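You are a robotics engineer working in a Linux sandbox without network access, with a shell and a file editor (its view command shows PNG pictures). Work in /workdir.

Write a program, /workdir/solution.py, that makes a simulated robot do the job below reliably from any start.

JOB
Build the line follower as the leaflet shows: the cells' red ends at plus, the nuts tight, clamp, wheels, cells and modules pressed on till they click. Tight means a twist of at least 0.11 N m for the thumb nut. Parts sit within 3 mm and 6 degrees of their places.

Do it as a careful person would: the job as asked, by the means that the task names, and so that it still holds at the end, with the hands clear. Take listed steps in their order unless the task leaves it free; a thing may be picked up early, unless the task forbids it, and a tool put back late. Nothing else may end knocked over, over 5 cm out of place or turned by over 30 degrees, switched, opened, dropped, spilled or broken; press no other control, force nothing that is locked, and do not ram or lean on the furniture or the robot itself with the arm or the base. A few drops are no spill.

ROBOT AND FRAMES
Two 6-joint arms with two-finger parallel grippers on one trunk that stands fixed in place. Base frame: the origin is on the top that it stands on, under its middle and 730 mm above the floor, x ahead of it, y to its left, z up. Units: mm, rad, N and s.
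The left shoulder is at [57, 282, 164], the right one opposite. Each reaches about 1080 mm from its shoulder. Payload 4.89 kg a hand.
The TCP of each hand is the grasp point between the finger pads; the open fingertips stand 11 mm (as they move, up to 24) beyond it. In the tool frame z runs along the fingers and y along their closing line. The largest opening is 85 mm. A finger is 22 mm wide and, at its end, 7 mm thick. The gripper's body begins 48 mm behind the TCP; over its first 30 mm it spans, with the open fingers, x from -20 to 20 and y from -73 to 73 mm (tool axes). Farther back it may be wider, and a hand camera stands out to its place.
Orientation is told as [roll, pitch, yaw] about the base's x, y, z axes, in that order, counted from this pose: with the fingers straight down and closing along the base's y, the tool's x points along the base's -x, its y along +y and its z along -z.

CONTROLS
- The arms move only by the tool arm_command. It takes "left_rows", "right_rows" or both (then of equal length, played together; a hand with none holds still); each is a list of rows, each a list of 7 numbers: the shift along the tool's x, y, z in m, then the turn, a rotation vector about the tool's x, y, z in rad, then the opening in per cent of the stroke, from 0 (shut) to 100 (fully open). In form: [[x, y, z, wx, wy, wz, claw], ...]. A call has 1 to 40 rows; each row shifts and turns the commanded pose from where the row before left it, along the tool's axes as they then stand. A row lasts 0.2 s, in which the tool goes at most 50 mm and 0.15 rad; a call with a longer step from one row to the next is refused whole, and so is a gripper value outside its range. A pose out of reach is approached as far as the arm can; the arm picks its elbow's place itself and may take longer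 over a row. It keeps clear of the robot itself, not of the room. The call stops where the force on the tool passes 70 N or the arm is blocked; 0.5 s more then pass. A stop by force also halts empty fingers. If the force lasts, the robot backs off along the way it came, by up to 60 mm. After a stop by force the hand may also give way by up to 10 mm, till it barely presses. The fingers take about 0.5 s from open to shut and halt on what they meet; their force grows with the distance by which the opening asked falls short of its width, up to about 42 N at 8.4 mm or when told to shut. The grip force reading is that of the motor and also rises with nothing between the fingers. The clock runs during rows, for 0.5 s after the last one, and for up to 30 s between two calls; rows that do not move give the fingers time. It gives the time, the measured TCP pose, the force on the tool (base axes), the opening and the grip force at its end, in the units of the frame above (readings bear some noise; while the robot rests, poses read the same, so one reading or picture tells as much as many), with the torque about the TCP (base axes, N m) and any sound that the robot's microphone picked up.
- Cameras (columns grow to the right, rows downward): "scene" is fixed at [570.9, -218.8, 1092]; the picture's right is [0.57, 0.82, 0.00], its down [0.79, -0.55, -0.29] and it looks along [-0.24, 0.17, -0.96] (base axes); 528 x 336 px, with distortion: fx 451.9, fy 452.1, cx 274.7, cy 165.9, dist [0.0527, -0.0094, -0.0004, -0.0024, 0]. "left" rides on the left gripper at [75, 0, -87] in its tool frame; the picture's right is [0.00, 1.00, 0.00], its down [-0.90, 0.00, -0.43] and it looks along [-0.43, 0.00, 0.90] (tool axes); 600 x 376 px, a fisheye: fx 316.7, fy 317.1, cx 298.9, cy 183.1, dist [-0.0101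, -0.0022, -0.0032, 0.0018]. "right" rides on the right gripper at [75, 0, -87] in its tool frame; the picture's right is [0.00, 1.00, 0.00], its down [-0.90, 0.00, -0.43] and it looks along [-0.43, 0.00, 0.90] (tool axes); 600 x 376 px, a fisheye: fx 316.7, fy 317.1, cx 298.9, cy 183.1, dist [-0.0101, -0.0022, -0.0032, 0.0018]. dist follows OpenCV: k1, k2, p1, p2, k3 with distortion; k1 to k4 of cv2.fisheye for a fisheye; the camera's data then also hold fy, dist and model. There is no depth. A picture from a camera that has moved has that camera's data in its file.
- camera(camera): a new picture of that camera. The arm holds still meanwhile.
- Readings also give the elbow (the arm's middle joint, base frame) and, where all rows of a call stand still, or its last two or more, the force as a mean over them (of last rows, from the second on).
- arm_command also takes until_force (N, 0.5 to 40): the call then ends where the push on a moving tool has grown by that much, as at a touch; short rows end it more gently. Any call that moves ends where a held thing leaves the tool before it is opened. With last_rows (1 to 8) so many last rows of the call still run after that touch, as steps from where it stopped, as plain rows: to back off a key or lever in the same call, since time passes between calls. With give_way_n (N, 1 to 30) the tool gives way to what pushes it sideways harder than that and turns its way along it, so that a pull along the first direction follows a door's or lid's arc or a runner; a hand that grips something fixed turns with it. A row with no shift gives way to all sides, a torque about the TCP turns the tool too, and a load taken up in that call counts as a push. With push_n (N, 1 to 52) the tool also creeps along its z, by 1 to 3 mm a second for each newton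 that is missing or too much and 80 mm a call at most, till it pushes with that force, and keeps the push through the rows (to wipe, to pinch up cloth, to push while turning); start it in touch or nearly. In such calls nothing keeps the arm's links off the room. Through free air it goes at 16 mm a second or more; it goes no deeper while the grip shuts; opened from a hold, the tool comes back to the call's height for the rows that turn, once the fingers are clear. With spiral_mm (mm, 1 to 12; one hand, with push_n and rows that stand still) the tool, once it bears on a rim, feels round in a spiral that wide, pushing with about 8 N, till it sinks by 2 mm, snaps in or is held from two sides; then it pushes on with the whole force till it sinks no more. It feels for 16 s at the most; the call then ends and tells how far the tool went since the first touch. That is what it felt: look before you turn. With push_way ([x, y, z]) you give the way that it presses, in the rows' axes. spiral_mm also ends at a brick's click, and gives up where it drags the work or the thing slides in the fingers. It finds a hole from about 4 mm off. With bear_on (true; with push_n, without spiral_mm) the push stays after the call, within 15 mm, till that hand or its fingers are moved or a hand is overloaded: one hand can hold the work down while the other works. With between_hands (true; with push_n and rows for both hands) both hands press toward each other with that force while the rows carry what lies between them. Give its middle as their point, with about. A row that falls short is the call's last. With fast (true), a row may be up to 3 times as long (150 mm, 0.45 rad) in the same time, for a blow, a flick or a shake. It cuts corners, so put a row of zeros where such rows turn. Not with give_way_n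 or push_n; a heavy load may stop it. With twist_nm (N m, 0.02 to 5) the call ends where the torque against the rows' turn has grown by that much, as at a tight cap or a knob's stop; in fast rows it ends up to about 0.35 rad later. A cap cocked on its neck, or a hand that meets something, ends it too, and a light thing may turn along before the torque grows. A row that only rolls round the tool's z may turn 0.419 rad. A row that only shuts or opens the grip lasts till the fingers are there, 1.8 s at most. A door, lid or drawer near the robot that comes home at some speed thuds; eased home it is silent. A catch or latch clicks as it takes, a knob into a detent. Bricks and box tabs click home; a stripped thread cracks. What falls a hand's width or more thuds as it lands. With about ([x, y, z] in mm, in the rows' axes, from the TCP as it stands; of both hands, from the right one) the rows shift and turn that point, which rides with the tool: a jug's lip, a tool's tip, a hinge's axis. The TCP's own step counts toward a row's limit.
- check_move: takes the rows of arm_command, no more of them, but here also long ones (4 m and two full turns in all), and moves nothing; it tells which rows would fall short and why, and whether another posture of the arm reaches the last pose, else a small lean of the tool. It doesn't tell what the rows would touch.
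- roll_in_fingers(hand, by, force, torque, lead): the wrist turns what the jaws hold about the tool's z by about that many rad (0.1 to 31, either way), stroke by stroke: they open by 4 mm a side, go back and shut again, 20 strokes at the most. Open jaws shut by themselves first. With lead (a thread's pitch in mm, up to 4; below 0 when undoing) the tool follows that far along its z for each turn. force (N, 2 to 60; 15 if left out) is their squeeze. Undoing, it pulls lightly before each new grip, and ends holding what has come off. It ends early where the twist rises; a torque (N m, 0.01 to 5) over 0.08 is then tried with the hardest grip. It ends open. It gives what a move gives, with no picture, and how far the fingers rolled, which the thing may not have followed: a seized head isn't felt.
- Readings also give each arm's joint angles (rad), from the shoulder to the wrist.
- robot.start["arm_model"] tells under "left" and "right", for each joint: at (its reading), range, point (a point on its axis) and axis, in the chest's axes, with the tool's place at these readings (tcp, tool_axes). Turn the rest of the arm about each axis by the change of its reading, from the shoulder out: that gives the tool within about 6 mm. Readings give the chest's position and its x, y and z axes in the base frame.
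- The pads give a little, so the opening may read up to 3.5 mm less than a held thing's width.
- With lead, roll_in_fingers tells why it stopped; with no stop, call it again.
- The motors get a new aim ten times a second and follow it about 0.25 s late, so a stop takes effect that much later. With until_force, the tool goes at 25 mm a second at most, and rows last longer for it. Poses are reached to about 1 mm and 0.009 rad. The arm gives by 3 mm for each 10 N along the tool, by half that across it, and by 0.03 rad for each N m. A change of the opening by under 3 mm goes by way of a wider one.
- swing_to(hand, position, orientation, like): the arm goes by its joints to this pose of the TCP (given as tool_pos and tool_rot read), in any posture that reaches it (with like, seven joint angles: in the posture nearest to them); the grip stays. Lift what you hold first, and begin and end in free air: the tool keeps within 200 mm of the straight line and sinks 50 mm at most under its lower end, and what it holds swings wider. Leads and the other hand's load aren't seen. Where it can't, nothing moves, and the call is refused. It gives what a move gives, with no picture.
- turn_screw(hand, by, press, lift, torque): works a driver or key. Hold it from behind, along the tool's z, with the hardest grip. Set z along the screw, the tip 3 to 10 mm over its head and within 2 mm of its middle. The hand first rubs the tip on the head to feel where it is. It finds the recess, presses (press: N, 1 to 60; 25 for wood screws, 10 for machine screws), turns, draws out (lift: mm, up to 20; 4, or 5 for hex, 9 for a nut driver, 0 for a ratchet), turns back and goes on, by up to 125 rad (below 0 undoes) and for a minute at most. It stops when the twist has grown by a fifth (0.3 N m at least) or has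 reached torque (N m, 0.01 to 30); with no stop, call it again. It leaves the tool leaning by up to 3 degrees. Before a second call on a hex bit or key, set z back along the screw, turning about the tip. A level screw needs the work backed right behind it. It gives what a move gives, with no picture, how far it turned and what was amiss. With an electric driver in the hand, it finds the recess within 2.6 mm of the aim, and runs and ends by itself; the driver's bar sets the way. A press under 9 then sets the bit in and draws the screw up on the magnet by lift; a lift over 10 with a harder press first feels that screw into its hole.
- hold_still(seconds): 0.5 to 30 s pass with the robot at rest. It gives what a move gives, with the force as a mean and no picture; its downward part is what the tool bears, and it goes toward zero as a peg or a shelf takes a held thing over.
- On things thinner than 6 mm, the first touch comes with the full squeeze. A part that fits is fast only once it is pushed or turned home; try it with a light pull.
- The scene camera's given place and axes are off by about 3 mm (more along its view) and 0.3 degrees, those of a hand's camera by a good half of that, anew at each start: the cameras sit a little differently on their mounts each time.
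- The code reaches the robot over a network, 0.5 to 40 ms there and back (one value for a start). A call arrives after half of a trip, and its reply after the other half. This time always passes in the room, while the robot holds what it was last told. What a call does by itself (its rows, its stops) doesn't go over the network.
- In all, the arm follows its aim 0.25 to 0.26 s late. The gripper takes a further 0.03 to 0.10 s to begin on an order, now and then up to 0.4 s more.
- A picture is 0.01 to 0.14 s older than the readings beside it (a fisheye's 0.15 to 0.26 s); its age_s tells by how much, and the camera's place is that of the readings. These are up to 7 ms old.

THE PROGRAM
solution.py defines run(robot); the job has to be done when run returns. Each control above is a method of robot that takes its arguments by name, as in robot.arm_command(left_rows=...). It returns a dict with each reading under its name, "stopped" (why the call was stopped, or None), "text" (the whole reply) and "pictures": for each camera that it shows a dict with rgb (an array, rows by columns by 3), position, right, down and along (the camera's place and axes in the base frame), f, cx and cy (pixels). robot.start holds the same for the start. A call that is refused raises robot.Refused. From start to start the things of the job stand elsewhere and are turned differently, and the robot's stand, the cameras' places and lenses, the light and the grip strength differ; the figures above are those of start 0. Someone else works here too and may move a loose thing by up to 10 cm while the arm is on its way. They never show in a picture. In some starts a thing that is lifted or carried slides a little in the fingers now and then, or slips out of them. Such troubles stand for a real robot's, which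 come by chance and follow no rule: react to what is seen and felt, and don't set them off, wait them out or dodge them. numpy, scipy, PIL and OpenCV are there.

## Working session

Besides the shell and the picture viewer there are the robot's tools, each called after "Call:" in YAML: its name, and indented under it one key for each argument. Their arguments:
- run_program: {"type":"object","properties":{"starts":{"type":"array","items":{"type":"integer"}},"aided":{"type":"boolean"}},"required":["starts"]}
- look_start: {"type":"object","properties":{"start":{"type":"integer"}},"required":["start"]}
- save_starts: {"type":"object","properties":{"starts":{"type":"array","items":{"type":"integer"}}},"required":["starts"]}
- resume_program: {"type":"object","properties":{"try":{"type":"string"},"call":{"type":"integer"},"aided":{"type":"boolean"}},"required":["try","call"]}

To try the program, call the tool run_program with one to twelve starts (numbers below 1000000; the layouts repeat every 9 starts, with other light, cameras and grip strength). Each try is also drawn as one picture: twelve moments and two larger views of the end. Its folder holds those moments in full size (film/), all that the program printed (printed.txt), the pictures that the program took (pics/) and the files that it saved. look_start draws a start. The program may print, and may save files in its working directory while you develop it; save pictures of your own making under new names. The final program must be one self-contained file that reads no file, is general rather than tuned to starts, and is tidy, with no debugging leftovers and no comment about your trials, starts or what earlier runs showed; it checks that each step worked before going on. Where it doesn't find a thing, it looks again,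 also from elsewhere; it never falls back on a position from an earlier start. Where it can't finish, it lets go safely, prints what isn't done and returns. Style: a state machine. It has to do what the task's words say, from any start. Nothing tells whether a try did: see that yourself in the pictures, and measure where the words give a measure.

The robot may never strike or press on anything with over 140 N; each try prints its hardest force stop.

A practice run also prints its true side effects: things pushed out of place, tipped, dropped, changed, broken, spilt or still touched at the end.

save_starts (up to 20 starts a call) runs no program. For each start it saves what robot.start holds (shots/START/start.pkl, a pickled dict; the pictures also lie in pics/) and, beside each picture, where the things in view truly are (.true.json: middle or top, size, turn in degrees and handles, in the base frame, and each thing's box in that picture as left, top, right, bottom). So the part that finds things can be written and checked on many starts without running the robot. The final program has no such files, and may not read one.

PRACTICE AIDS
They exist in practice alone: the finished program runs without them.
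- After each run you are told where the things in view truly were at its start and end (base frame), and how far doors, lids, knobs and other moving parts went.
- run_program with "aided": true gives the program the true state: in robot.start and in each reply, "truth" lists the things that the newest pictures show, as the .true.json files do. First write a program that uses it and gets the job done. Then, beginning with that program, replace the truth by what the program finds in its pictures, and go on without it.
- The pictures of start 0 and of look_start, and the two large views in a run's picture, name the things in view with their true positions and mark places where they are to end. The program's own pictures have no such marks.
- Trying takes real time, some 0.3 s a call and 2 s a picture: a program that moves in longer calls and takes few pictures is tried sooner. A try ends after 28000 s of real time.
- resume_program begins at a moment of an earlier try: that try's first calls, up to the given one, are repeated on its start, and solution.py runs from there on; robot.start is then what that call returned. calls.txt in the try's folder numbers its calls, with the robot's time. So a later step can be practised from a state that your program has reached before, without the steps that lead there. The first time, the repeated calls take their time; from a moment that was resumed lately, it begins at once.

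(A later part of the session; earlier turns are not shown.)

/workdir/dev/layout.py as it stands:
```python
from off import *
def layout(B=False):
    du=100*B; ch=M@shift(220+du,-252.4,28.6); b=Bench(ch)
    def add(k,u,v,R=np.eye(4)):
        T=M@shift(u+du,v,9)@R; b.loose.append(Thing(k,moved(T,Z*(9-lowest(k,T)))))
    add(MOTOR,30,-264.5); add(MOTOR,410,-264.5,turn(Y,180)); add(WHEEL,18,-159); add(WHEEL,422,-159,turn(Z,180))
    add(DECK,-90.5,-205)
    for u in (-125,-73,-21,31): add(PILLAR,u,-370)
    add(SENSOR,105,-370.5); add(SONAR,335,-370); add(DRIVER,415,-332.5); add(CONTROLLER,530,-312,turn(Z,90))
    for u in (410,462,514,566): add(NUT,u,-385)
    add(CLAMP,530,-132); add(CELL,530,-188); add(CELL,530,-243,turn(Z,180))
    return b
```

```bash
cd /workdir; cat src/d_kit.py; cat dev/rd.py dev/build.py
```

```text
# ------------------------------------------------------------------------------------------------
# The kit. The chassis' frame lies in the middle of its plate's top, y to the rear, x to the side
# of the plus contacts. Each part's frame lies in its middle.
# ------------------------------------------------------------------------------------------------

# Each paint: its colour beside the tray's blue, its darkest shade, and its glare.
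PAINTS = [((85, 150, 195), 0.3, 12), ((19, 26, 33), 0.4, 115), ((162, 186, 194), 0.5, 50), ((127, 153, 173), 0.35, 120),
          ((175, 168, 5), 0.12, 130), ((25, 112, 60), 0.55, 150), ((48, 167, 86), 0.3, 60), ((29, 70, 150), 0.42, 140),
          ((154, 35, 32), 0.42, 100), ((22, 156, 163), 0.42, 125), ((109, 133, 153), 0.27, 45), ((52, 92, 124), 0.5, 170)]
TRAY_BLUE, BLACK, WHITE, STEEL, YELLOW, GREEN, LIME, BLUE, RED, TEAL, GREY, MIRROR, UNKNOWN = range(13)
BOTH = (-1, 1)
PLATE_HEIGHT, FLOOR = 28.6, -19.6
STUDS = [(-34, 82.3), (34, 82.3), (-34, -65.7), (34, -65.7)]
CRADLES = (-13.8, -44.8)


@dataclass
class Grip:
    """Where the pads may hold a part, how far beyond that point the fingertips must reach, and how much more helps."""
    point: tuple
    axis: np.ndarray
    width: float
    depth: float
    spare: float = 0.0
    cost: float = 0.0


@dataclass(eq=False)
class Kind:
    """A kind of part. It looks the same when turned about round_axis or by a half turn about a flip axis.

    It is packed lying on one of its first few sides."""
    name: str
    shape: Shape
    grips: tuple = ()
    round_axis: np.ndarray = None
    flips: tuple = ()
    sides: int = 1


@dataclass(eq=False)
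class Thing:
    """A stray has fallen, and may lie askew or on top of something."""
    kind: Kind
    pose: np.ndarray
    stray: bool = False

    @property
    def place(self):
        return self.pose[:3, 3]


@dataclass(eq=False)
class Seat:
    """A part's place on the chassis and the way into it.

    The part engages so many mm ahead of its place. It is home at the click of a push, or else within its slack."""
    name: str
    kind: Kind
    pose: np.ndarray
    engage: float
    push: float = 0.0
    way: tuple = (0, 0, -1)
    slack: float = 2.0


TRAY = Kind("tray", Shape(
    [box((3.5, -1, FLOOR - 4.5), (750, 316, 9), TRAY_BLUE)]
    + [box((k * x, y, FLOOR / 2 - 0.75), (w, d, -FLOOR - 1.5), GREY)
       for k in BOTH for x, y, w, d in ((49.6, -17.2, 5.7, 58.6), (30, 96.6, 19.6, 5.7), (37.8, -96.3, 13, 5.7))]))

CHASSIS = Kind("chassis", Shape(
    [box((0, 0, -2), (91, 184.1, 4), RED), box((0, -84.45, 3.65), (25.8, 4.6, 7.3), BLACK)]
    + [rod(2, (x, y, 23), 4.8, 46, UNKNOWN) for x, y in STUDS]
    + [solid for k in BOTH for solid in (
        rod(2, (k * 10, 38.3, 10.7), 10.5, 21.4, RED), rod(2, (k * 10, 38.3, 26), 5.6, 8.6, RED),
        *[box((k * 31.5 + j * 11.3, 38.8, 2.8), (3.3, 67.6, 5.6), RED) for j in BOTH],
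        *[box((k * 31.5, 38.8 + j * 32.2, 2.8), (19.3, 3.3, 5.6), RED) for j in BOTH])]
    + [solid for y in CRADLES for solid in (
        box((0, y, 0.75), (67, 7.5, 1.5), BLACK),
        box((-35.4, y, 8.4), (4.3, 15.8, 16.8), BLACK), box((35.4, y, 8.4), (4.3, 15.8, 16.8), WHITE),
        *[box((k * 24, y + j * 11.1, 6), (5.7, 2.8, 12), BLACK) for k in BOTH for j in BOTH])]))

MOTOR = Kind("motor", Shape(
    bevelled((0, 11.5, 0), (18.7, 37, 22), 1.5, YELLOW)
    + bevelled((0, -28.6, 0), (18.7, 3.2, 22), 1.2, BLACK)
    + [rod(1, (0, -17, 0), 18.2, 20, STEEL), rod(0, (-12.1, 19, 0), 8, 5.4, YELLOW), rod(0, (-19.2, 19, 0), 5.4, 9, WHITE)]),
    (Grip((0, -19, 0), X, 18.8, 0, 3), Grip((0, 0, 0), Y, 61, 0, 3, 25), Grip((0, 0, 0), Z, 22, 0, 3, 10)), sides=2)

CLAMP = Kind("clamp", Shape(
    [box((0, 0, 0), (80, 18, 10), LIME)] + [rod(2, (k * 10, 0, 0), 6.1, 10.1, UNKNOWN) for k in BOTH]),
    (Grip((0, 0, 0), Y, 18, -1, 3), Grip((0, 0, 0), Z, 10, 0, 3, 10), Grip((0, 0, 0), X, 80, -3, 0, 30)), flips=(Z,))

WHEEL = Kind("wheel", Shape(
    [rod(0, (0, 0, 0), 54.4, 17.5, BLACK, 43), rod(0, (0, 0, 0), 55.8, 6, BLACK, 44), rod(0, (2, 0, 0), 45, 13, YELLOW),
     rod(0, (8.75, 0, 0), 43.1, 0.4, STEEL), rod(0, (8.75, 0, 0), 6, 0.6, BLACK)]),
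    (Grip((-3, 0, 0), Y, 55.6, 3.5, 1), Grip((0, 0, 0), Y, 55.6, 3.5, 0, 5)), round_axis=X)

SENSOR = Kind("line sensor", Shape(
    [box((0, 0, 5.7), (56, 24, 1.6), GREEN), box((0, 5, -0.8), (56, 14, 11.4), BLACK),
     box((0, -7, -0.8), (56, 10, 11.4), GREEN)]
    + [rod(2, (x, -7.5, 6.5), 3.6, 0.2, WHITE) for x in (-22, -11, 0, 11, 22)]),
    (Grip((0, 0, 0), Y, 24, 0, 3), Grip((0, 0, 0), X, 56, 0, 3, 20), Grip((0, 0, 0), Z, 13, 0, 3, 10)))

CELL = Kind("cell", Shape(
    [rod(0, (-4.7, 0, 0), 17.9, 53, TEAL), rod(0, (26.5, 0, 0), 17.9, 9.4, RED), rod(0, (0, 0, 0), 8.4, 65, STEEL)]),
    (Grip((0, 0, 0), Y, 18.4, 2.5, 1),), round_axis=X)

PILLAR = Kind("pillar", Shape(
    [rod(2, (0, 0, 0), 13.6, 35.8, MIRROR), rod(2, (0, 0, 0), 13.4, 36, STEEL), rod(2, (0, 0, 0), 5.2, 36.2, BLACK)]),
    (Grip((0, 0, 9), Y, 13.6, 2, 3), Grip((0, 0, 0), Z, 36, 0, 3, 20)), round_axis=Z, flips=(X,))

DECK = Kind("top deck", Shape(
    [box((0, 0, -5.5), (52, 148, 4), WHITE), box((0, 0, 2), (13.7, 35.8, 11), BLACK),
     box((0, 60, -0.25), (13.5, 7.5, 6.5), BLACK), box((0, -69, -0.25), (21.5, 5.8, 6.5), BLACK)]
    + [box((0, k * 74, -5.5), (90, 20, 4), WHITE) for k in BOTH]
    + [rod(2, (k * 34, j * 74, -5.5), 5.9, 4.1, UNKNOWN) for k in BOTH for j in BOTH]),
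    (Grip((0, 0, 2), Y, 36, -1, 3), Grip((0, 0, 2), X, 13.7, -1, 3, 2), Grip((0, 0, -5.5), X, 52, -0.5, 0, 30)))

NUT = Kind("thumb nut", Shape([rod(2, (0, 0, 1.5), 22.3, 9.5, BLACK), rod(2, (0, 0, -0.1), 12, 13.8, BLACK)]),
           (Grip((0, 0, 0), Y, 22.4, -0.5),), round_axis=Z)

SONAR = Kind("sonar", Shape(
    [box((0, 0, -10.4), (39.7, 15.4, 10.2), BLACK), box((0, 4, 6), (43.2, 2.7, 22.6), BLUE)]
    + [rod(1, (k * 12.5, -1.5, 6.7), 15.8, 11, STEEL) for k in BOTH]),
    (Grip((0, -1, 3), Y, 13.5, 2, 3), Grip((0, 0, -3), X, 43.6, 0, 3, 30)))

DRIVER = Kind("motor driver", Shape(
    [box((0, 0, -5.3), (27.6, 19.7, 9.4), BLACK), box((0, 0, 0.2), (27.6, 19.7, 1.6), RED),
     box((0, 0, 5.25), (15.9, 12.5, 8.5), BLACK)]),
    (Grip((0, 0, -4.5), Y, 19.8, -1, 3), Grip((0, 0, -4.5), X, 27.6, -1, 3, 10)), flips=(Z,))

CONTROLLER = Kind("controller", Shape(
    [box((0, 0, -4.3), (39.8, 57.6, 13.4), BLACK), box((0, 0, 3.2), (39.8, 57.6, 1.6), BLUE),
     box((0, 23.5, 7.5), (10.8, 9, 7), STEEL), box((0, -6.6, 4.7), (12.2, 12.2, 1.4), BLACK)]
    + [box((k * 17, -4.2, 6.15), (2.8, 39.5, 4.3), BLACK) for k in BOTH]),
    (Grip((0, 0, -3.5), X, 40.2, 0, 3), Grip((0, 0, -3.5), Y, 58, 0, 3, 20)))

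# The leaflet's steps, in their order.
SEATS = [
    Seat("first motor", MOTOR, shift(-31.5, 38.8, 10.6), 5.6),
    Seat("second motor", MOTOR, shift(31.5, 38.8, 10.6) @ turn(Y, 180), 5.6),
    Seat("clamp", CLAMP, shift(0, 38.3, 27), 8.5, 20),
    Seat("first wheel", WHEEL, shift(-55.3, 57.8, 10), 9.5, 12, (1, 0, 0)),
    Seat("second wheel", WHEEL, shift(55.3, 57.8, 10) @ turn(Z, 180), 9.5, 12, (-1, 0, 0)),
    Seat("line sensor", SENSOR, shift(0, -89.7, 6.5), 7.3, 20),
    *[Seat(f"cell {i + 1}", CELL, shift(0, y, 10.6), 15, 20) for i, y in enumerate(CRADLES)],
    *[Seat(f"pillar {i + 1}", PILLAR, shift(x, y, 18), 46, slack=25) for i, (x, y) in enumerate(STUDS)],
    Seat("top deck", DECK, shift(0, 8.3, 43.5), 10),
    *[Seat(f"thumb nut {i + 1}", NUT, shift(*STUDS[k], 47), 7, slack=5.3) for i, k in enumerate((0, 3, 1, 2))],
    Seat("sonar", SONAR, shift(0, -60.7, 55.5), 6.5, 20),
    Seat("motor driver", DRIVER, shift(0, 68.3, 50), 6.5, 20),
    Seat("controller", CONTROLLER, shift(0, 8.3, 51), 11, 20),
]
KINDS = list(dict.fromkeys(seat.kind for seat in SEATS))


# ------------------------------------------------------------------------------------------------
# The hand, in the tool's frame
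# ------------------------------------------------------------------------------------------------

def fingertip(width):
    """How far the fingertips stand beyond the TCP at this opening."""
    return np.sqrt(57.5 ** 2 - (width / 2 - 5.7) ** 2) - 33.3


def bar(a, b, thick, wide, spacing):
    """Points on the skin of a bar from a to b in the y-z plane."""
    a, b = np.r_[0, a], np.r_[0, b]
    axes = [X * wide / 2, unit(np.cross(X, b - a)) * thick / 2, (b - a) / 2]
    steps = [np.linspace(-1, 1, int(2 * np.linalg.norm(v) / spacing) + 2) for v in axes]
    grid = np.stack(np.meshgrid(*steps), -1).reshape(-1, 3)
    return (a + b) / 2 + grid[np.abs(grid).max(1) == 1] @ np.array(axes)


@functools.lru_cache(maxsize=None)
def hand_pieces(width):
    """The hand's pieces as points, each with the room that it needs; the fingers' pieces come first."""
    h, t = width / 2, fingertip(width)
    crank = (55 + 7 * width / STROKE, -64 - 23 * width / STROKE)
    finger = [((h + 3.5, t), (h + 3.5, t - 37.5), 7, 22, 3.5, 1.2), ((h + 10, t - 8), (h + 10, t - 44), 6, 16, 4, 0.3),
              ((h + 7.5, t - 39), (13, -77), 13, 39, 6, 3), ((h + 4, t - 43), (h + 31, t - 52), 14, 24, 6, 3),
              ((h + 25.5, t - 46), crank, 14, 24, 6, 3)]
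    pieces = [(bar(*piece[:5]) * [1, k, 1], piece[5]) for piece in finger for k in BOTH]
    return pieces + [(bar((0, -50), (0, -78), 90, 40, 10), 4), (bar((0, -78), (0, -105), 135, 76, 14), 7),
                     (bar((0, -105), (0, -290), 90, 90, 25), 12), (bar((0, -75), (0, -120), 55, 55, 14) + 70 * X, 7)]


@functools.lru_cache(maxsize=None)
def hand_points(width):
    pieces = hand_pieces(width)
    return np.concatenate([p for p, _ in pieces]), np.concatenate([np.full(len(p), room) for p, room in pieces])
from off import *
BY={k.name:k for k in KINDS}; SE={s.name:s for s in SEATS}
def rundir(n,s=""): return glob.glob(f"/workdir/runs/{n:03d}_start{s}*")[0]
def data(n,s=""):
    d=pickle.load(open(rundir(n,s)+"/data.pkl","rb"))
    if 18<=n<=20:
        A=np.concatenate([np.c_[e['tool'][:3,:3],np.eye(3)] for e in d['S']]); B=np.concatenate([np.array(e['pic']['position'])-e['tool'][:3,3] for e in d['S']]); w=np.r_[0,0,1e-2,0,0,0]
        x=np.linalg.lstsq(np.vstack([A,np.diag(w)]),np.r_[B,w*[0,0,-87,0,0,0]],rcond=None)[0]; C=pose(x[:3],CT[:3,:3]); f=lambda T:moved(T,-x[3:])
        for e in d['S']:
            e['mount']=C@e['mount']; e['tray']=f(e['tray']); e['chassis']=f(e['chassis']); e['fitted']=[(k,f(T)) for k,T in e['fitted']]; e['loose']=[(k,f(T)) for k,T in e['loose']]
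            if e['held']: e['held']=(e['held'][0],moved(e['held'][1],-(e['tool'][:3,:3].T@x[3:])*[0,0,1]))
    return d
def pairs(d):
    A=None
    for i,e in enumerate(d['S']):
        if e['state']=='shut': A=e
        if e['state']=='carry' and A is not None: yield i,A,e
def bench_of(e):
    b=Bench(e['tray']); b.chassis.pose=e['chassis']
    b.fitted={SE[n]:Thing(SE[n].kind,T) for n,T in e['fitted']}
    b.loose=[Thing(BY[n],T) for n,T in e['loose']]
    return b
def sight_of(e,b=None):
    b=b or bench_of(e); d=dict(e['pic']); d['rgb']=cv2.imdecode(d['rgb'],1)
    return Sight(d,e['tool'],e['width'],e['mount'],b.things())
def R(r): return 's%.2f p%.2f e%.2f g%.0f'%(r.seen,r.paint,r.edges,r.gain)
def G(a): return '['+' '.join('%.1f'%x for x in a*[1,1,1,57.3,57.3,57.3])+']'
import glob,sys
def text(upto='zz'):
    return ''.join(open(f).read() for f in sorted(glob.glob('/workdir/src/*.py')) if f.split('/')[-1]<=upto)
if __name__=='__main__':
    open('/workdir/dev/lib.py','w').write(text())
```

```bash
cd /workdir; cat src/f_search.py
```

```text
# ------------------------------------------------------------------------------------------------
# Finding parts that lie about
# ------------------------------------------------------------------------------------------------


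def lowest(kind, T):
    return apply(T, kind.shape.skin)[:, 2].min()


def grounded(kind, T, ground):
    return moved(T, Z * (ground - lowest(kind, T)))


@functools.lru_cache(maxsize=None)
def likenesses(kind, spins=16):
    """The turns of a part that leave it looking the same."""
    turns = [np.eye(4)] + [turn(axis, 180) for axis in kind.flips]
    if kind.round_axis is None:
        return turns
    return [T @ turn(kind.round_axis, 360 * k / spins) for T in turns for k in range(spins)]


def offset(kind, A, B):
    """The least step that takes a part from A to where it looks as at B."""
    return min((gap(A, B @ S) for S in likenesses(kind, 90)), key=lambda step: np.linalg.norm(step[3:]))


@functools.lru_cache(maxsize=None)
def rests(kind):
    """The ways a part can lie on a level surface at height 0, upright first."""
    found = []
    for T in (np.eye(4), turn(Y, 180), turn(X, 90), turn(X, -90), turn(Y, 90), turn(Y, -90)):
        if not any(np.allclose((T @ S)[2], known[2] * [1, 1, 1, 0]) for S in likenesses(kind, 4) for known in found):
            found.append(grounded(kind, T, 0))
    return found


def headings(kind, rest, step):
    """The turns about the vertical that tell apart."""
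    if kind.round_axis is not None and abs(rest[2, :3] @ kind.round_axis) > 0.9:
        return [0]
    twin = any(np.allclose(turn(Z, 180) @ rest, rest @ S) for S in likenesses(kind, 4))
    return np.arange(0, 180 if twin else 360, step)


def refine_at_rest(thing, sight, others, ground, searches):
    """Fits a part that lies on the ground. Upright parts stand flat; others, and wheels in their chocks, may lean."""
    flat = (abs(thing.pose[2, 2]) > 0.97 or thing.kind is CELL) and thing.kind is not WHEEL
    sway = 0.02 if flat else 1.5
    for search in searches:
        thing.pose = grounded(thing.kind, thing.pose, ground)
        refine([thing], [sight], others, (8, 8, 0.02, sway, sway, 20), searches=(search,))


class Search:
    """Looks in one picture for parts on the tray that the known things do not explain."""

    def __init__(self, sight, known, ground):
        self.sight, self.known, self.ground = sight, list(known), ground
        grid, kernel = sight.grid(2), np.ones((3, 3), np.uint8)
        depth, paint, owner = (a.reshape(grid.shape[:2]) for a in trace(sight.eye, sight.rays(grid).reshape(-1, 3), known))
        self.depth = cv2.resize(np.minimum(depth, 1e4), sight.clear.shape[::-1], interpolation=cv2.INTER_NEAREST)
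        possible = np.stack([cv2.dilate((paint == k).astype(np.uint8), kernel) for k in range(UNKNOWN + 1)], -1)
        odds, clear = sight.odds[::2, ::2], sight.clear[::2, ::2]
        expected = np.where(possible, odds, -9).max(2).astype(np.float32)
        on_tray = cv2.erode(((owner == 0) & (paint == TRAY_BLUE)).astype(np.uint8), kernel, iterations=2) > 0
        foreign = cv2.morphologyEx((clear & on_tray & (expected < 1.5)).astype(np.uint8), cv2.MORPH_CLOSE, kernel)
        self.foreign = cv2.morphologyEx(foreign, cv2.MORPH_OPEN, kernel)
        self.inside = cv2.erode(clear.astype(np.uint8), kernel, borderValue=0) > 0
        self.gain = np.clip(sight.odds - cv2.resize(expected, sight.clear.shape[::-1])[..., None], -3, 3)
        self.gain *= (sight.clear & sight.shows(sight.grid(1), 0))[..., None]

    def spots(self):
        """The pixels of each patch of foreign colour that shows whole, the largest first."""
        count, labels = cv2.connectedComponents(self.foreign)
        spots = [np.argwhere(labels == k)[:, ::-1] * 2.0 for k in range(1, count) if self.inside[labels == k].all()]
        return sorted((spot for spot in spots if 4 * len(spot) > 50 * self.scale(spot) ** 2), key=len, reverse=True)

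    def scale(self, spot):
        """The pixels that a millimetre takes up at this spot."""
        return self.sight.focal[0] / np.linalg.norm(self.sight.on_level(spot.mean(0), self.ground + 10) - self.sight.eye)

    def plausible(self, kind, spot):
        """Whether the spot's size and colours suit this kind; of a shiny part only an end may stand out."""
        odds, shape = self.sight.at(self.sight.odds, spot), kind.shape
        matching = odds[:, np.setdiff1d(shape.paint, UNKNOWN)].max(1) > np.minimum(odds.max(1) - 1.5, 1.5)
        narrow, long = np.sort(np.array(cv2.minAreaRect(spot.astype(np.float32))[1]) + 2) / self.scale(spot)
        thin, wide, length = np.sort(shape.high - shape.low)
        return (matching.mean() > 0.55 and 0.55 * (thin if MIRROR in shape.paint else length) < long < 2.6 * shape.reach + 4
                and 0.55 * thin < narrow < 1.3 * np.hypot(thin, wide) + 8)

    def slide(self, kind, T, span):
        """The best place within span pixels for a part that is turned like T: its gain and its pose."""
        sight, steps = self.sight, np.unique(np.rint(np.linspace(-span, span, 15)).astype(int))
        points, paint, area = sight.face(Thing(kind, T), 220)
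        x, y = (np.clip(a[:, None] + steps, 0, n - 1) for a, n in zip(np.rint(sight.project(points)).astype(int).T, sight.size))
        gain = self.gain[y[:, None], x[:, :, None], paint[:, None, None]].sum(0) * area
        by = steps[list(np.unravel_index(gain.argmax(), gain.shape))]
        return gain.max(), pose(sight.on_level(sight.project(T[:3, 3]) + by, T[2, 3]), T[:3, :3])

    def match(self, kind, rest, spot):
        """The best poses near the spot for a part that lies this way, with their gains."""
        centre = self.sight.on_level(spot.mean(0), self.ground + rest[2, 3])
        reach = kind.shape.reach * self.scale(spot)
        span = 0.3 * reach + max(reach - np.linalg.norm(np.ptp(spot, axis=0)) / 2, 0)
        coarse = [self.slide(kind, pose(centre) @ turn(Z, heading) @ pose(R=rest[:3, :3]), span)
                  for heading in headings(kind, rest, 15)]
        coarse.sort(key=lambda pair: -pair[0])
        other_way = [pair for pair in coarse if np.abs(pair[1] - coarse[0][1])[:3, :3].max() > 0.7]
        return [max((self.slide(kind, nudged(T, np.r_[0, 0, 0, Z * a]), span / 6) for a in (-0.09, 0, 0.09)),
                    key=lambda pair: pair[0]) for _, T in coarse[:1] + other_way[:1]]

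    def identify(self, spot, kinds, fallen):
        """The part that explains the spot best, or None."""
        guesses = []
        for kind in (kind for kind in kinds if self.plausible(kind, spot)):
            for side, rest in enumerate(rests(kind)[:6 if fallen else kind.sides]):
                likely = 1 if side < kind.sides else 0.85
                guesses += [(gain * likely, likely, Thing(kind, T)) for gain, T in self.match(kind, rest, spot)]
        guesses.sort(key=lambda guess: -guess[0])
        best, most = None, 0
        for gain, likely, thing in guesses[:6]:
            if gain > max(0, 0.7 * guesses[0][0]):
                refine_at_rest(thing, self.sight, self.known, self.ground, (5, 3, 1.5))
                rating = rate(thing, self.sight, self.known)
                merit = likely * rating.gain * (0.5 + rating.edges)
                if rating.good and rating.seen > 0.8 and merit > most and self.covered(spot, thing) > 0.5:
                    best, most = thing, merit
        return best

    def covered(self, spot, thing):
        return np.mean(trace(self.sight.eye, self.sight.rays(spot), [thing])[2] == 0)

    def parts(self, kinds, fallen):
        found = []
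        for spot in self.spots():
            if sum(self.covered(spot, thing) for thing in found) < 0.4:
                thing = self.identify(spot, kinds, fallen)
                if thing:
                    found.append(thing), self.known.append(thing)
        return found


@functools.lru_cache(maxsize=None)
def aspects(kind):
    """Directions all round a part; for each, points that show from there, their paints and the area of one."""
    shape, steps, k = kind.shape, np.linspace(-1, 1, 61), np.arange(200)
    height = (k + 0.5) / 100 - 1
    directions = np.c_[np.sqrt(1 - height ** 2)[:, None] * np.c_[np.cos(2.4 * k), np.sin(2.4 * k)], height]
    found = []
    for direction in directions:
        eye, across = shape.middle + 250 * direction, np.linalg.svd(direction[None])[2][1:]
        rays = unit(shape.middle + shape.reach * combinations(steps, steps) @ across - eye)
        depth, paint = shape.cast(eye, rays)
        hits = np.flatnonzero(np.isfinite(depth))
        chosen = hits[np.linspace(0, len(hits) - 1, 97).astype(int)]
        found.append((eye + rays[chosen] * depth[chosen, None], paint[chosen], len(hits) * (shape.reach / 30) ** 2 / 97))
    return directions, *map(np.array, zip(*found))


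class Hunt:
    """Looks in several pictures for one part that may lie any way, on or beside other things."""

    def __init__(self, kind, sights, known):
        self.kind, self.sights, self.known, self.random = kind, sights, known, np.random.default_rng(0)
        self.searches = [Search(sight, known, 0) for sight in sights]

    @staticmethod
    def lookup(search, image, points, *paints):
        """The image's values where these points show, and zero for hidden ones."""
        sight, pixels = search.sight, search.sight.project(points)
        shown = sight.shows(pixels) & (np.linalg.norm(points - sight.eye, axis=-1) < sight.at(search.depth, pixels) + 1)
        return sight.at(image, pixels, *paints) * shown

    def seeds(self, place):
        """The points near this place at which the pictures best agree on the part's paints."""
        shape, steps = self.kind.shape, np.arange(-130, 131, 4)
        points, paints = combinations(steps + place[0], steps + place[1], range(4, 110, 4)), np.setdiff1d(shape.paint, UNKNOWN)
        votes = sum(self.lookup(search, gaussian_filter(search.gain[..., paints].max(2), shape.reach / 5), points)
                    for search in self.searches)
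        for _ in range(3):
            best = points[votes.argmax()]
            votes[np.linalg.norm(points - best, axis=1) < shape.reach + 8] = -np.inf
            yield best

    def gains(self, places, turns):
        directions, points, paints, areas = aspects(self.kind)
        total = 0
        for search in self.searches:
            k = (np.einsum("ni,nij->nj", search.sight.eye - places, turns) @ directions.T).argmax(1)
            shown = points[k] @ turns.transpose(0, 2, 1) + places[:, None]
            total += areas[k] * self.lookup(search, search.gain, shown, paints[k]).sum(1)
        return total

    def climb(self, places, turns, keep):
        """Improves the best of these poses by ever smaller random steps; the best comes first."""
        best = np.argsort(-self.gains(places, turns))[:keep]
        places, turns, rows = places[best], turns[best], np.arange(keep)
        for size in 0.3 * 0.82 ** np.arange(14):
            steps = self.random.normal(0, size, (keep, 24, 6)) * (np.arange(24) > 0)[:, None]
            places = (places[:, None] + steps[..., :3] * (4 + self.kind.shape.reach / 3)).reshape(-1, 3)
            turns = Rotation.from_rotvec(steps[..., 3:].reshape(-1, 3)).as_matrix() @ np.repeat(turns, 24, 0)
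            gains = self.gains(places, turns)
            best = 24 * rows + gains.reshape(keep, 24).argmax(1)
            best = best[np.argsort(-gains[best])]
            places, turns = places[best], turns[best]
        return places, turns

    def guesses(self, seed):
        """Likely poses at the seed: the best of many random ones, and that one turned onto its other sides."""
        shape, turns = self.kind.shape, Rotation.random(4000, self.random).as_matrix()
        inside = 0.7 * self.random.uniform(shape.low, shape.high, (4000, 3))
        places, turns = self.climb(seed - np.einsum("nij,nj->ni", turns, inside), turns, 30)
        return zip(*self.climb(np.tile(places[0], (24, 1)), turns[0] @ Rotation.create_group("O").as_matrix(), 24))

    def judged(self, guess):
        """The part fitted to the edges near this guess, and its merit, which is zero for a poor fit."""
        thing = Thing(self.kind, guess, stray=True)
        refine([thing], self.sights, self.known, (6, 6, 6, 15, 15, 15), searches=(5, 3, 2, 1.5))
        ratings = [rate(thing, sight, self.known) for sight in self.sights]
        edges = sum(rating.edges * rating.seen for rating in ratings) / (sum(rating.seen for rating in ratings) + 0.1)
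        note("  hunt", thing, sum(rating.gain for rating in ratings), "%.2f" % edges)
        return thing, (edges > 0.4) * edges * max(sum(rating.gain for rating in ratings), 1)

    def find(self, place, hint):
        """The part near this place or at the hinted pose, or None."""
        poses = np.array([pose(*guess) for seed in self.seeds(place) for guess in self.guesses(seed)])
        gains, distinct = self.gains(poses[:, :3, 3], poses[:, :3, :3]), []
        for T in poses[np.argsort(-gains)][:np.sum(gains > gains.max() / 2)]:
            if all(np.linalg.norm(offset(self.kind, T, other) * [1, 1, 1, 10, 10, 10]) > 5 for other in distinct):
                distinct.append(T)
        thing, merit = max(map(self.judged, [hint, *distinct[:10]]), key=lambda pair: pair[1])
        return thing if merit else None


def red_plates(view):
    """Where a red plate of the chassis' size shows on blue, as poses that may be half a turn off."""
    r, g, b = np.moveaxis(view.rgb, -1, 0)
    red = cv2.morphologyEx(((r > 1.7 * g) & (r > 1.7 * b) & (r > 50)).astype(np.uint8), cv2.MORPH_OPEN, np.ones((2, 2)))
    count, labels = cv2.connectedComponents(cv2.morphologyEx(red, cv2.MORPH_CLOSE, np.ones((11, 11))))
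    found = []
    for k in np.flatnonzero(np.bincount(labels.ravel(), minlength=count)[1:] > 300) + 1:
        patch = (labels == k).astype(np.uint8)
        points = view.on_level(np.argwhere(patch)[:, ::-1].astype(float), PLATE_HEIGHT)[:, :2]
        centre, (wide, long), heading = cv2.minAreaRect(points.astype(np.float32))
        round_it = bluish(view.rgb)[cv2.dilate(patch, np.ones((21, 21))) > patch].mean()
        if 65 < min(wide, long) < 150 < max(wide, long) < 250 and round_it > 0.25:
            found.append((round_it, shift(*centre, PLATE_HEIGHT) @ turn(Z, heading + 90 * (wide > long))))
    return [T for _, T in sorted(found, key=lambda pair: -pair[0])]
```

```bash
cd /workdir/dev; cat t35.py; cat t36.py; cat t33.py; cat off.py | head -50; tail -22 ../runs/024_start13/log.txt | cut -c1-160
```

```text
from layout import *
import types,sys
st=pickle.load(open('/workdir/shots/0/start.pkl','rb'))
arm=Arm(types.SimpleNamespace(start=st),'right')
B=int(sys.argv[1]); b=layout(B); b.nests=[Thing(t.kind,t.pose) for t in b.loose]; seen=set()
rng=np.random.default_rng(B)
for seat in SEATS:
    c=[x for x in b.loose if x.kind is seat.kind]; t=time.time(); P=Planner(arm,b,CT,0)
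    p=P.to_seat(c,seat)
    print('%-13s %.1fs w%.0f lean %.0f %.0f x%.1f'%(seat.name,time.time()-t,p.grip.width,lean(p.origin@p.hold),lean(p.goal@p.hold),apply(inverse(p.hold),p.grip.point)[0]),end=' | ',flush=True)
    b.loose.remove(p.thing)
    if seat.kind not in seen and len(sys.argv)>2 and KINDS.index(seat.kind)%2==B:
        seen.add(seat.kind)
        for k,rest in enumerate(rests(seat.kind)):
            th=Thing(seat.kind,b.vacant(seat.kind,(turn(Z,rng.uniform(0,360))@rest)[:3,:3],rng)); b.loose.append(th); t=time.time(); n=0
            while n<5 and not (P:=Planner(arm,b,CT,1)).to_seat([th],seat):
                a=P.aside([th],seat)
                if not a: n='X%d'%n; break
                th.pose=a.goal; n+=1
            print('r%d:%s(%.0fs)'%(k,n,time.time()-t),end=' ',flush=True); b.loose.remove(th)
    print(); b.fitted[seat]=Thing(seat.kind,b.chassis.pose@seat.pose)
from layout import *
import types,sys
st=pickle.load(open('/workdir/shots/0/start.pkl','rb'))
arm=Arm(types.SimpleNamespace(start=st),'right')
b=layout(0); b.nests=[Thing(t.kind,t.pose) for t in b.loose]; rng=np.random.default_rng(1)
for seat in SEATS:
    th=[x for x in b.loose if x.kind is seat.kind][0]; b.loose.remove(th)
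    if seat.name==sys.argv[1]:
        for k in eval(sys.argv[2]):
            rest=rests(seat.kind)[k]; th=Thing(seat.kind,b.vacant(seat.kind,(turn(Z,rng.uniform(0,360))@rest)[:3,:3],rng)); b.loose.append(th); t=time.time(); n=0
            print('r',k,end=' ')
            while n<4 and not (P:=Planner(arm,b,CT,1)).to_seat([th],seat):
                a=P.aside([th],seat)
                if not a: print('X',end=''); break
                th.pose=a.goal; n+=1; print('-> up',a.goal[2,:3].round().astype(int),'w%.0f lean %.0f %.0f'%(a.grip.width,lean(a.origin@a.hold),lean(a.goal@a.hold)),end=' ',flush=True)
            print('%.0fs'%(time.time()-t),flush=True); b.loose.remove(th)
        break
    b.fitted[seat]=Thing(seat.kind,b.chassis.pose@seat.pose)
from rd import *
import sys
d=data(int(sys.argv[1]),sys.argv[2]); ims=[]
for i in eval(sys.argv[3]):
    e=d['S'][i]; b=bench_of(e); s=sight_of(e,b); print(i,e['state'],show(e['tool']),e['width'])
    ims.append(draw(s,b.things()[1:] if len(sys.argv)>4 else [],sc=1,mask=False))
grid(ims,2)
from lib import *
import json,glob,pickle,time
from mont import pics
np.set_printoptions(precision=2,suppress=True,linewidth=170)
M=turn(Z,45); Mi=inverse(M)
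KINDS=[MOTOR,CLAMP,WHEEL,SENSOR,CELL,PILLAR,DECK,NUT,SONAR,DRIVER,CONTROLLER]
def camtool(s=0):
    st=pickle.load(open(f'/workdir/shots/{s}/start.pkl','rb'))
    T=pose(st['right_tool_pos'],Rotation.from_euler('xyz',st['right_tool_rot']).as_matrix()@DOWN)
    return inverse(T)@View(st['pictures']['right']).pose
CT=camtool()
def sight(f,things,mount=np.eye(4),width=85):
    d=json.load(open(f[:-4]+'.json')); d['rgb']=cv2.imread(f)[:,:,::-1].copy()
    return Sight(d,View(d).pose@inverse(CT),width,CT@mount,things)
def show(T):
    m=Mi@T; return '%7.2f %7.2f %6.2f | %6.1f %6.1f %6.1f'%(*m[:3,3],*Rotation.from_matrix(m[:3,:3]).as_euler('xyz',degrees=True))
def draw(s,things,sc=2,others=[],mask=True):
    im=((s.rgb[:,:,::-1]/255.)**.7*255).astype(np.uint8)
    im=cv2.resize(im,None,fx=sc,fy=sc,interpolation=cv2.INTER_CUBIC)
    if mask:
        cs,_=cv2.findContours(cv2.resize((~s.clear).astype(np.uint8),None,fx=sc,fy=sc),cv2.RETR_LIST,cv2.CHAIN_APPROX_NONE); cv2.drawContours(im,cs,-1,(0,255,255),1)
    for t in things:
        sh=t.kind.shape; so,pl,tg=sh.outline(apply(inverse(t.pose),s.eye)); P=apply(t.pose,sh.points(so,pl))
        ok=trace(s.eye,unit(P-s.eye),list(things)+others)[0]>np.linalg.norm(P-s.eye,axis=1)-0.3
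        for q in (s.project(P[ok])+.5)*sc-.5: cv2.circle(im,(int(round(q[0]*16)),int(round(q[1]*16))),10,(255,0,255),-1,cv2.LINE_AA,4)
    return im
def grid(ims,cols,out='/workdir/v/a.png'):
    ims=list(ims)
    while len(ims)%cols: ims.append(ims[0]*0)
    cv2.imwrite(out,np.vstack([np.hstack(ims[i:i+cols]) for i in range(0,len(ims),cols)]))
def crop(im,s,p,size,sc=2):
    m=(s.project(p)+.5)*sc; return cv2.getRectSubPix(im,size,(float(m[0]),float(m[1])))
def load(run,start,things=None):
    d=pickle.load(open(glob.glob(f'/workdir/runs/{run:03d}_start{start}')[0]+'/data.pkl','rb'))
    b=Bench(d['chassis']); return b,[Sight(p,T,w,inverse(T)@View(p).pose@d['mount'],b.things()) for p,T,w in d['S']]
    hunt motor(189.1 -213.8 39.1 | 2 1 1) 19132.6 0.67
    hunt motor(188.3 -213.9 40.5 | 171 -85 -171) 17542.8 0.57
    hunt motor(189.5 -213.9 39.0 | 177 2 -179) 16155.0 0.48
    hunt motor(188.6 -213.9 40.0 | 91 87 94) 16637.2 0.51
    hunt motor(190.3 -209.2 28.9 | 41 -4 0) 14633.1 0.57
    hunt motor(188.9 -214.0 39.9 | -1 1 -0) 19279.8 0.71
    hunt motor(190.5 -191.6 28.0 | 67 -61 114) 11609.2 0.38
    hunt motor(186.3 -195.8 34.2 | 93 -59 99) 11355.1 0.34
  found motor(188.9 -214.0 39.9 | -1 1 -0)
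choose first motor t=99 real=196 call=47 pic=20
!! choose: there is no way to take the first motor
recover first motor t=99 real=209 call=47 pic=20
choose first motor t=128 real=223 call=49 pic=21
!! choose: there is no way to take the first motor
recover first motor t=128 real=237 call=49 pic=21
choose first motor t=138 real=245 call=51 pic=22
!! choose: there is no way to take the first motor
recover first motor t=138 real=261 call=51 pic=22
choose first motor t=148 real=269 call=53 pic=23
!! choose: there is no way to take the first motor
give_up first motor t=148 real=279 call=53 pic=23
!! Not done: first motor, second motor, clamp, first wheel, second wheel, line sensor, cell 1, cell 2, pillar 1, pillar 2, pillar 3, pillar 4, top deck, thumb n
```

```bash
cd /workdir/runs; grep -n -A14 "^choose pillar 2" 024_start11/log.txt | grep -v hunt | cut -c1-230 | head -30; echo; grep -n -A8 "^choose pillar 2" 024_start16/log.txt | grep -v hunt| cut -c1-230 | head -12; echo; grep -n -A8 "^choose cell 2" 024_start11/log.txt | cut -c1-200 | head -12; cat 024_start11/printed.txt | head -30; ls 024_start11
```

```text
148:choose pillar 2 t=429 real=729 call=254 pic=65
149-  plan seat pillar(79.1 -369.2 27.3 | 0 0 0) w 13.6 lean 0 0
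150-  hover pillar(79.0 -369.8 27.3 | 0 0 0) s1.00 p1.00 e0.78 g1362
151-  shut 13.6 [-0.7 -0.4 0.3 -0.0 0.1 0.3]
152-     call 262 arm_command ['stopped in row 13 (right hand): the held thing left the tool; the commanded pose is now the measured one']
153-     move failed 262 [12.8 82.6 4.4 0.3 -0.1 0.1] stopped in row 13 (right hand): the held thing left the tool; the commanded pose is now the measured one [-0.1 -0.2 0.1] [0.8 0.2 1.9 120.4 90.2 -1.8]
154-!! carry: the pillar slipped out
155-recover pillar 2 t=444 real=746 call=262 pic=67
156-search pillar 2 t=446 real=747 call=264 pic=67
--
169:choose pillar 2 t=464 real=817 call=272 pic=71
170-survey pillar 2 t=464 real=817 call=272 pic=71
171-  found pillar(199.4 -282.3 27.3 | 0 0 -40)
172:choose pillar 2 t=512 real=853 call=282 pic=76
173-  plan seat pillar(199.4 -282.3 27.3 | 0 0 5) w 13.6 lean 0 0
174-  hover pillar(199.7 -282.2 27.3 | 0 0 5) s1.00 p1.00 e0.78 g1292
175-  shut 13.6 [-0.2 -0.0 -0.2 0.1 -0.2 0.1]
176-  imprint 0.76 0.76
177-  in hand [0.0 0.0 0.0 0.0 0.0 0.0]
178-  chassis [0.1 0.3 0.0 -0.0 -0.0 0.0] s0.52 p0.76 e0.61 g34163
179-    touch 0.7 [-0.6 0.1 0.7 -0.5 -0.1 0.4] [0.5 -0.2 0.0] 0
180-    press 5 -0.6 [-0.4 -0.0 -0.6 -0.5 -0.1 0.4] [-0.9 1.2 5.2] 0
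181-  chassis [-0.2 0.0 0.0 -0.0 -0.0 0.0] s0.52 p0.78 e0.66 g35754
182-  inspect [-0.5 -0.5 -0.0 0.8 0.0 0.0] s0.88 p0.37 e0.55 g-495
183-choose pillar 3 t=543 real=891 call=303 pic=80
184-  plan seat pillar(26.5 -369.6 27.3 | 0 -0 -17) w 13.6 lean 0 0
185-  hover pillar(27.2 -370.1 27.3 | 0 -0 -17) s1.00 p1.00 e0.81 g1414
186-  shut 12.6 [0.6 -0.3 0.2 -0.2 -0.3 0.0]

127:choose pillar 2 t=355 real=617 call=222 pic=51
128-  plan seat pillar(-21.4 -369.8 26.8 | 0 0 -5) w 13.6 lean 10 10
129-  hover pillar(-21.5 -370.0 26.8 | 0 0 -5) s1.00 p0.99 e0.53 g1319
130-  shut 13.6 [0.0 0.4 -0.2 -0.1 0.0 0.4]
131-     call 231 arm_command ['stopped in row 15 (right hand): the held thing left the tool; the commanded pose is now the measured one']
132-     move failed 231 [23.1 158.2 29.0 -2.9 -8.4 77.3] stopped in row 15 (right hand): the held thing left the tool; the commanded pose is now the measured one [0.6 0.4 0.2] [0.6 -0.1 2.3 127.6 91.8 -88.4]
133-!! carry: the pillar slipped out
134-recover pillar 2 t=372 real=640 call=231 pic=53
135-search pillar 2 t=374 real=641 call=233 pic=53
--
143:choose pillar 2 t=393 real=684 call=241 pic=57
144-  plan seat pillar(72.9 -299.5 26.9 | 1 0 63) w 13.6 lean 1 0

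109:choose cell 2 t=306 real=547 call=192 pic=50
110-  plan seat cell(630.2 -242.6 18.1 | 180 -0 -180) w 18.4 lean 0 23
111-  hover cell(630.4 -242.9 18.1 | 180 -0 180) s1.00 p0.94 e0.92 g8990
112-  shut 18.4 [-0.3 0.2 0.0 0.1 0.1 0.0]
113-!! grasp: the cell slipped out
114-recover cell 2 t=319 real=563 call=199 pic=52
115-search cell 2 t=322 real=565 call=201 pic=52
116-    hunt cell(318.3 -298.2 39.9 | 0 -15 -0) -629.2 0.30
117-    hunt cell(757.9 -368.3 47.4 | 109 10 170) -24.4 0.00
--
122:choose cell 2 t=340 real=599 call=210 pic=56
123-survey cell 2 t=340 real=599 call=210 pic=56
grasp: the cell slipped out
carry: the pillar slipped out
carry: the thumb nut slipped out
choose: there is no way to take the thumb nut 2
choose: there is no way to take the thumb nut 2
choose: there is no way to take the thumb nut 2
choose: there is no way to take the thumb nut 2
Not done: thumb nut 2, thumb nut 3, thumb nut 4, sonar, motor driver, controller
calls.txt
data.pkl
film
film.png
log.txt
pics
printed.txt
solution.py
```

```bash
cd /workdir/dev; sed -n 112,126p ../runs/024_start11/log.txt | cut -c1-150; OMP_NUM_THREADS=1 python t33.py 24 11 "range(52,56)" x; cat t37.py
```

```text
  shut 18.4 [-0.3 0.2 0.0 0.1 0.1 0.0]
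!! grasp: the cell slipped out
recover cell 2 t=319 real=563 call=199 pic=52
search cell 2 t=322 real=565 call=201 pic=52
    hunt cell(318.3 -298.2 39.9 | 0 -15 -0) -629.2 0.30
    hunt cell(757.9 -368.3 47.4 | 109 10 170) -24.4 0.00
    hunt cell(759.4 -364.3 47.5 | 27 -16 -3) -7.0 0.00
    hunt cell(758.1 -359.5 50.3 | -147 10 -165) 5.2 0.00
    hunt cell(757.3 -367.8 31.9 | -110 -11 169) -101.5 0.00
  found None
choose cell 2 t=340 real=599 call=210 pic=56
survey cell 2 t=340 real=599 call=210 pic=56
  found cell(630.7 -243.5 18.1 | -0 -0 180)
choose cell 2 t=359 real=612 call=212 pic=57
  plan seat cell(630.7 -243.5 18.1 | 180 -0 180) w 18.4 lean 0 23
52 search  605.28 -245.51 170.80 |  179.8    0.0 -173.9 84.7
53 search  614.97 -200.32 163.70 |  171.3    7.5   85.8 84.7
54 search  581.38 -247.63 162.90 |  179.9   11.8 -174.0 84.7
55 search  619.85 -282.98 165.90 | -169.6    5.2  -73.2 84.7
# Hunt on the calibration pictures: hide one known part and find it again
from rd import *
import lib,sys
lib.note=lambda *a: None
d=data(21,sys.argv[1]); S=d['S']; e=[x for x in S if x['state']=='approach'][0]; b=bench_of(e); cal=[x for x in S if x['state']=='calibrate']
sights=[]
for x in [cal[i] for i in (1,2,3,5)]:
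    x=dict(x); x['mount']=e['mount']; sights.append(sight_of(x,b))
for th in sorted(b.loose,key=lambda t:np.linalg.norm(t.place-b.chassis.place))[:7]:
    t=time.time(); f=Hunt(th.kind,sights,b.things(th)).find(th.place+[30,20,0],b.chassis.pose@SEATS[0].pose)
    print(th.kind.name,'%.0fs'%(time.time()-t),f and G(offset(th.kind,th.pose,f.pose)),['%.1f'%rate(th,s,b.things(th)).seen for s in sights],flush=True)
```

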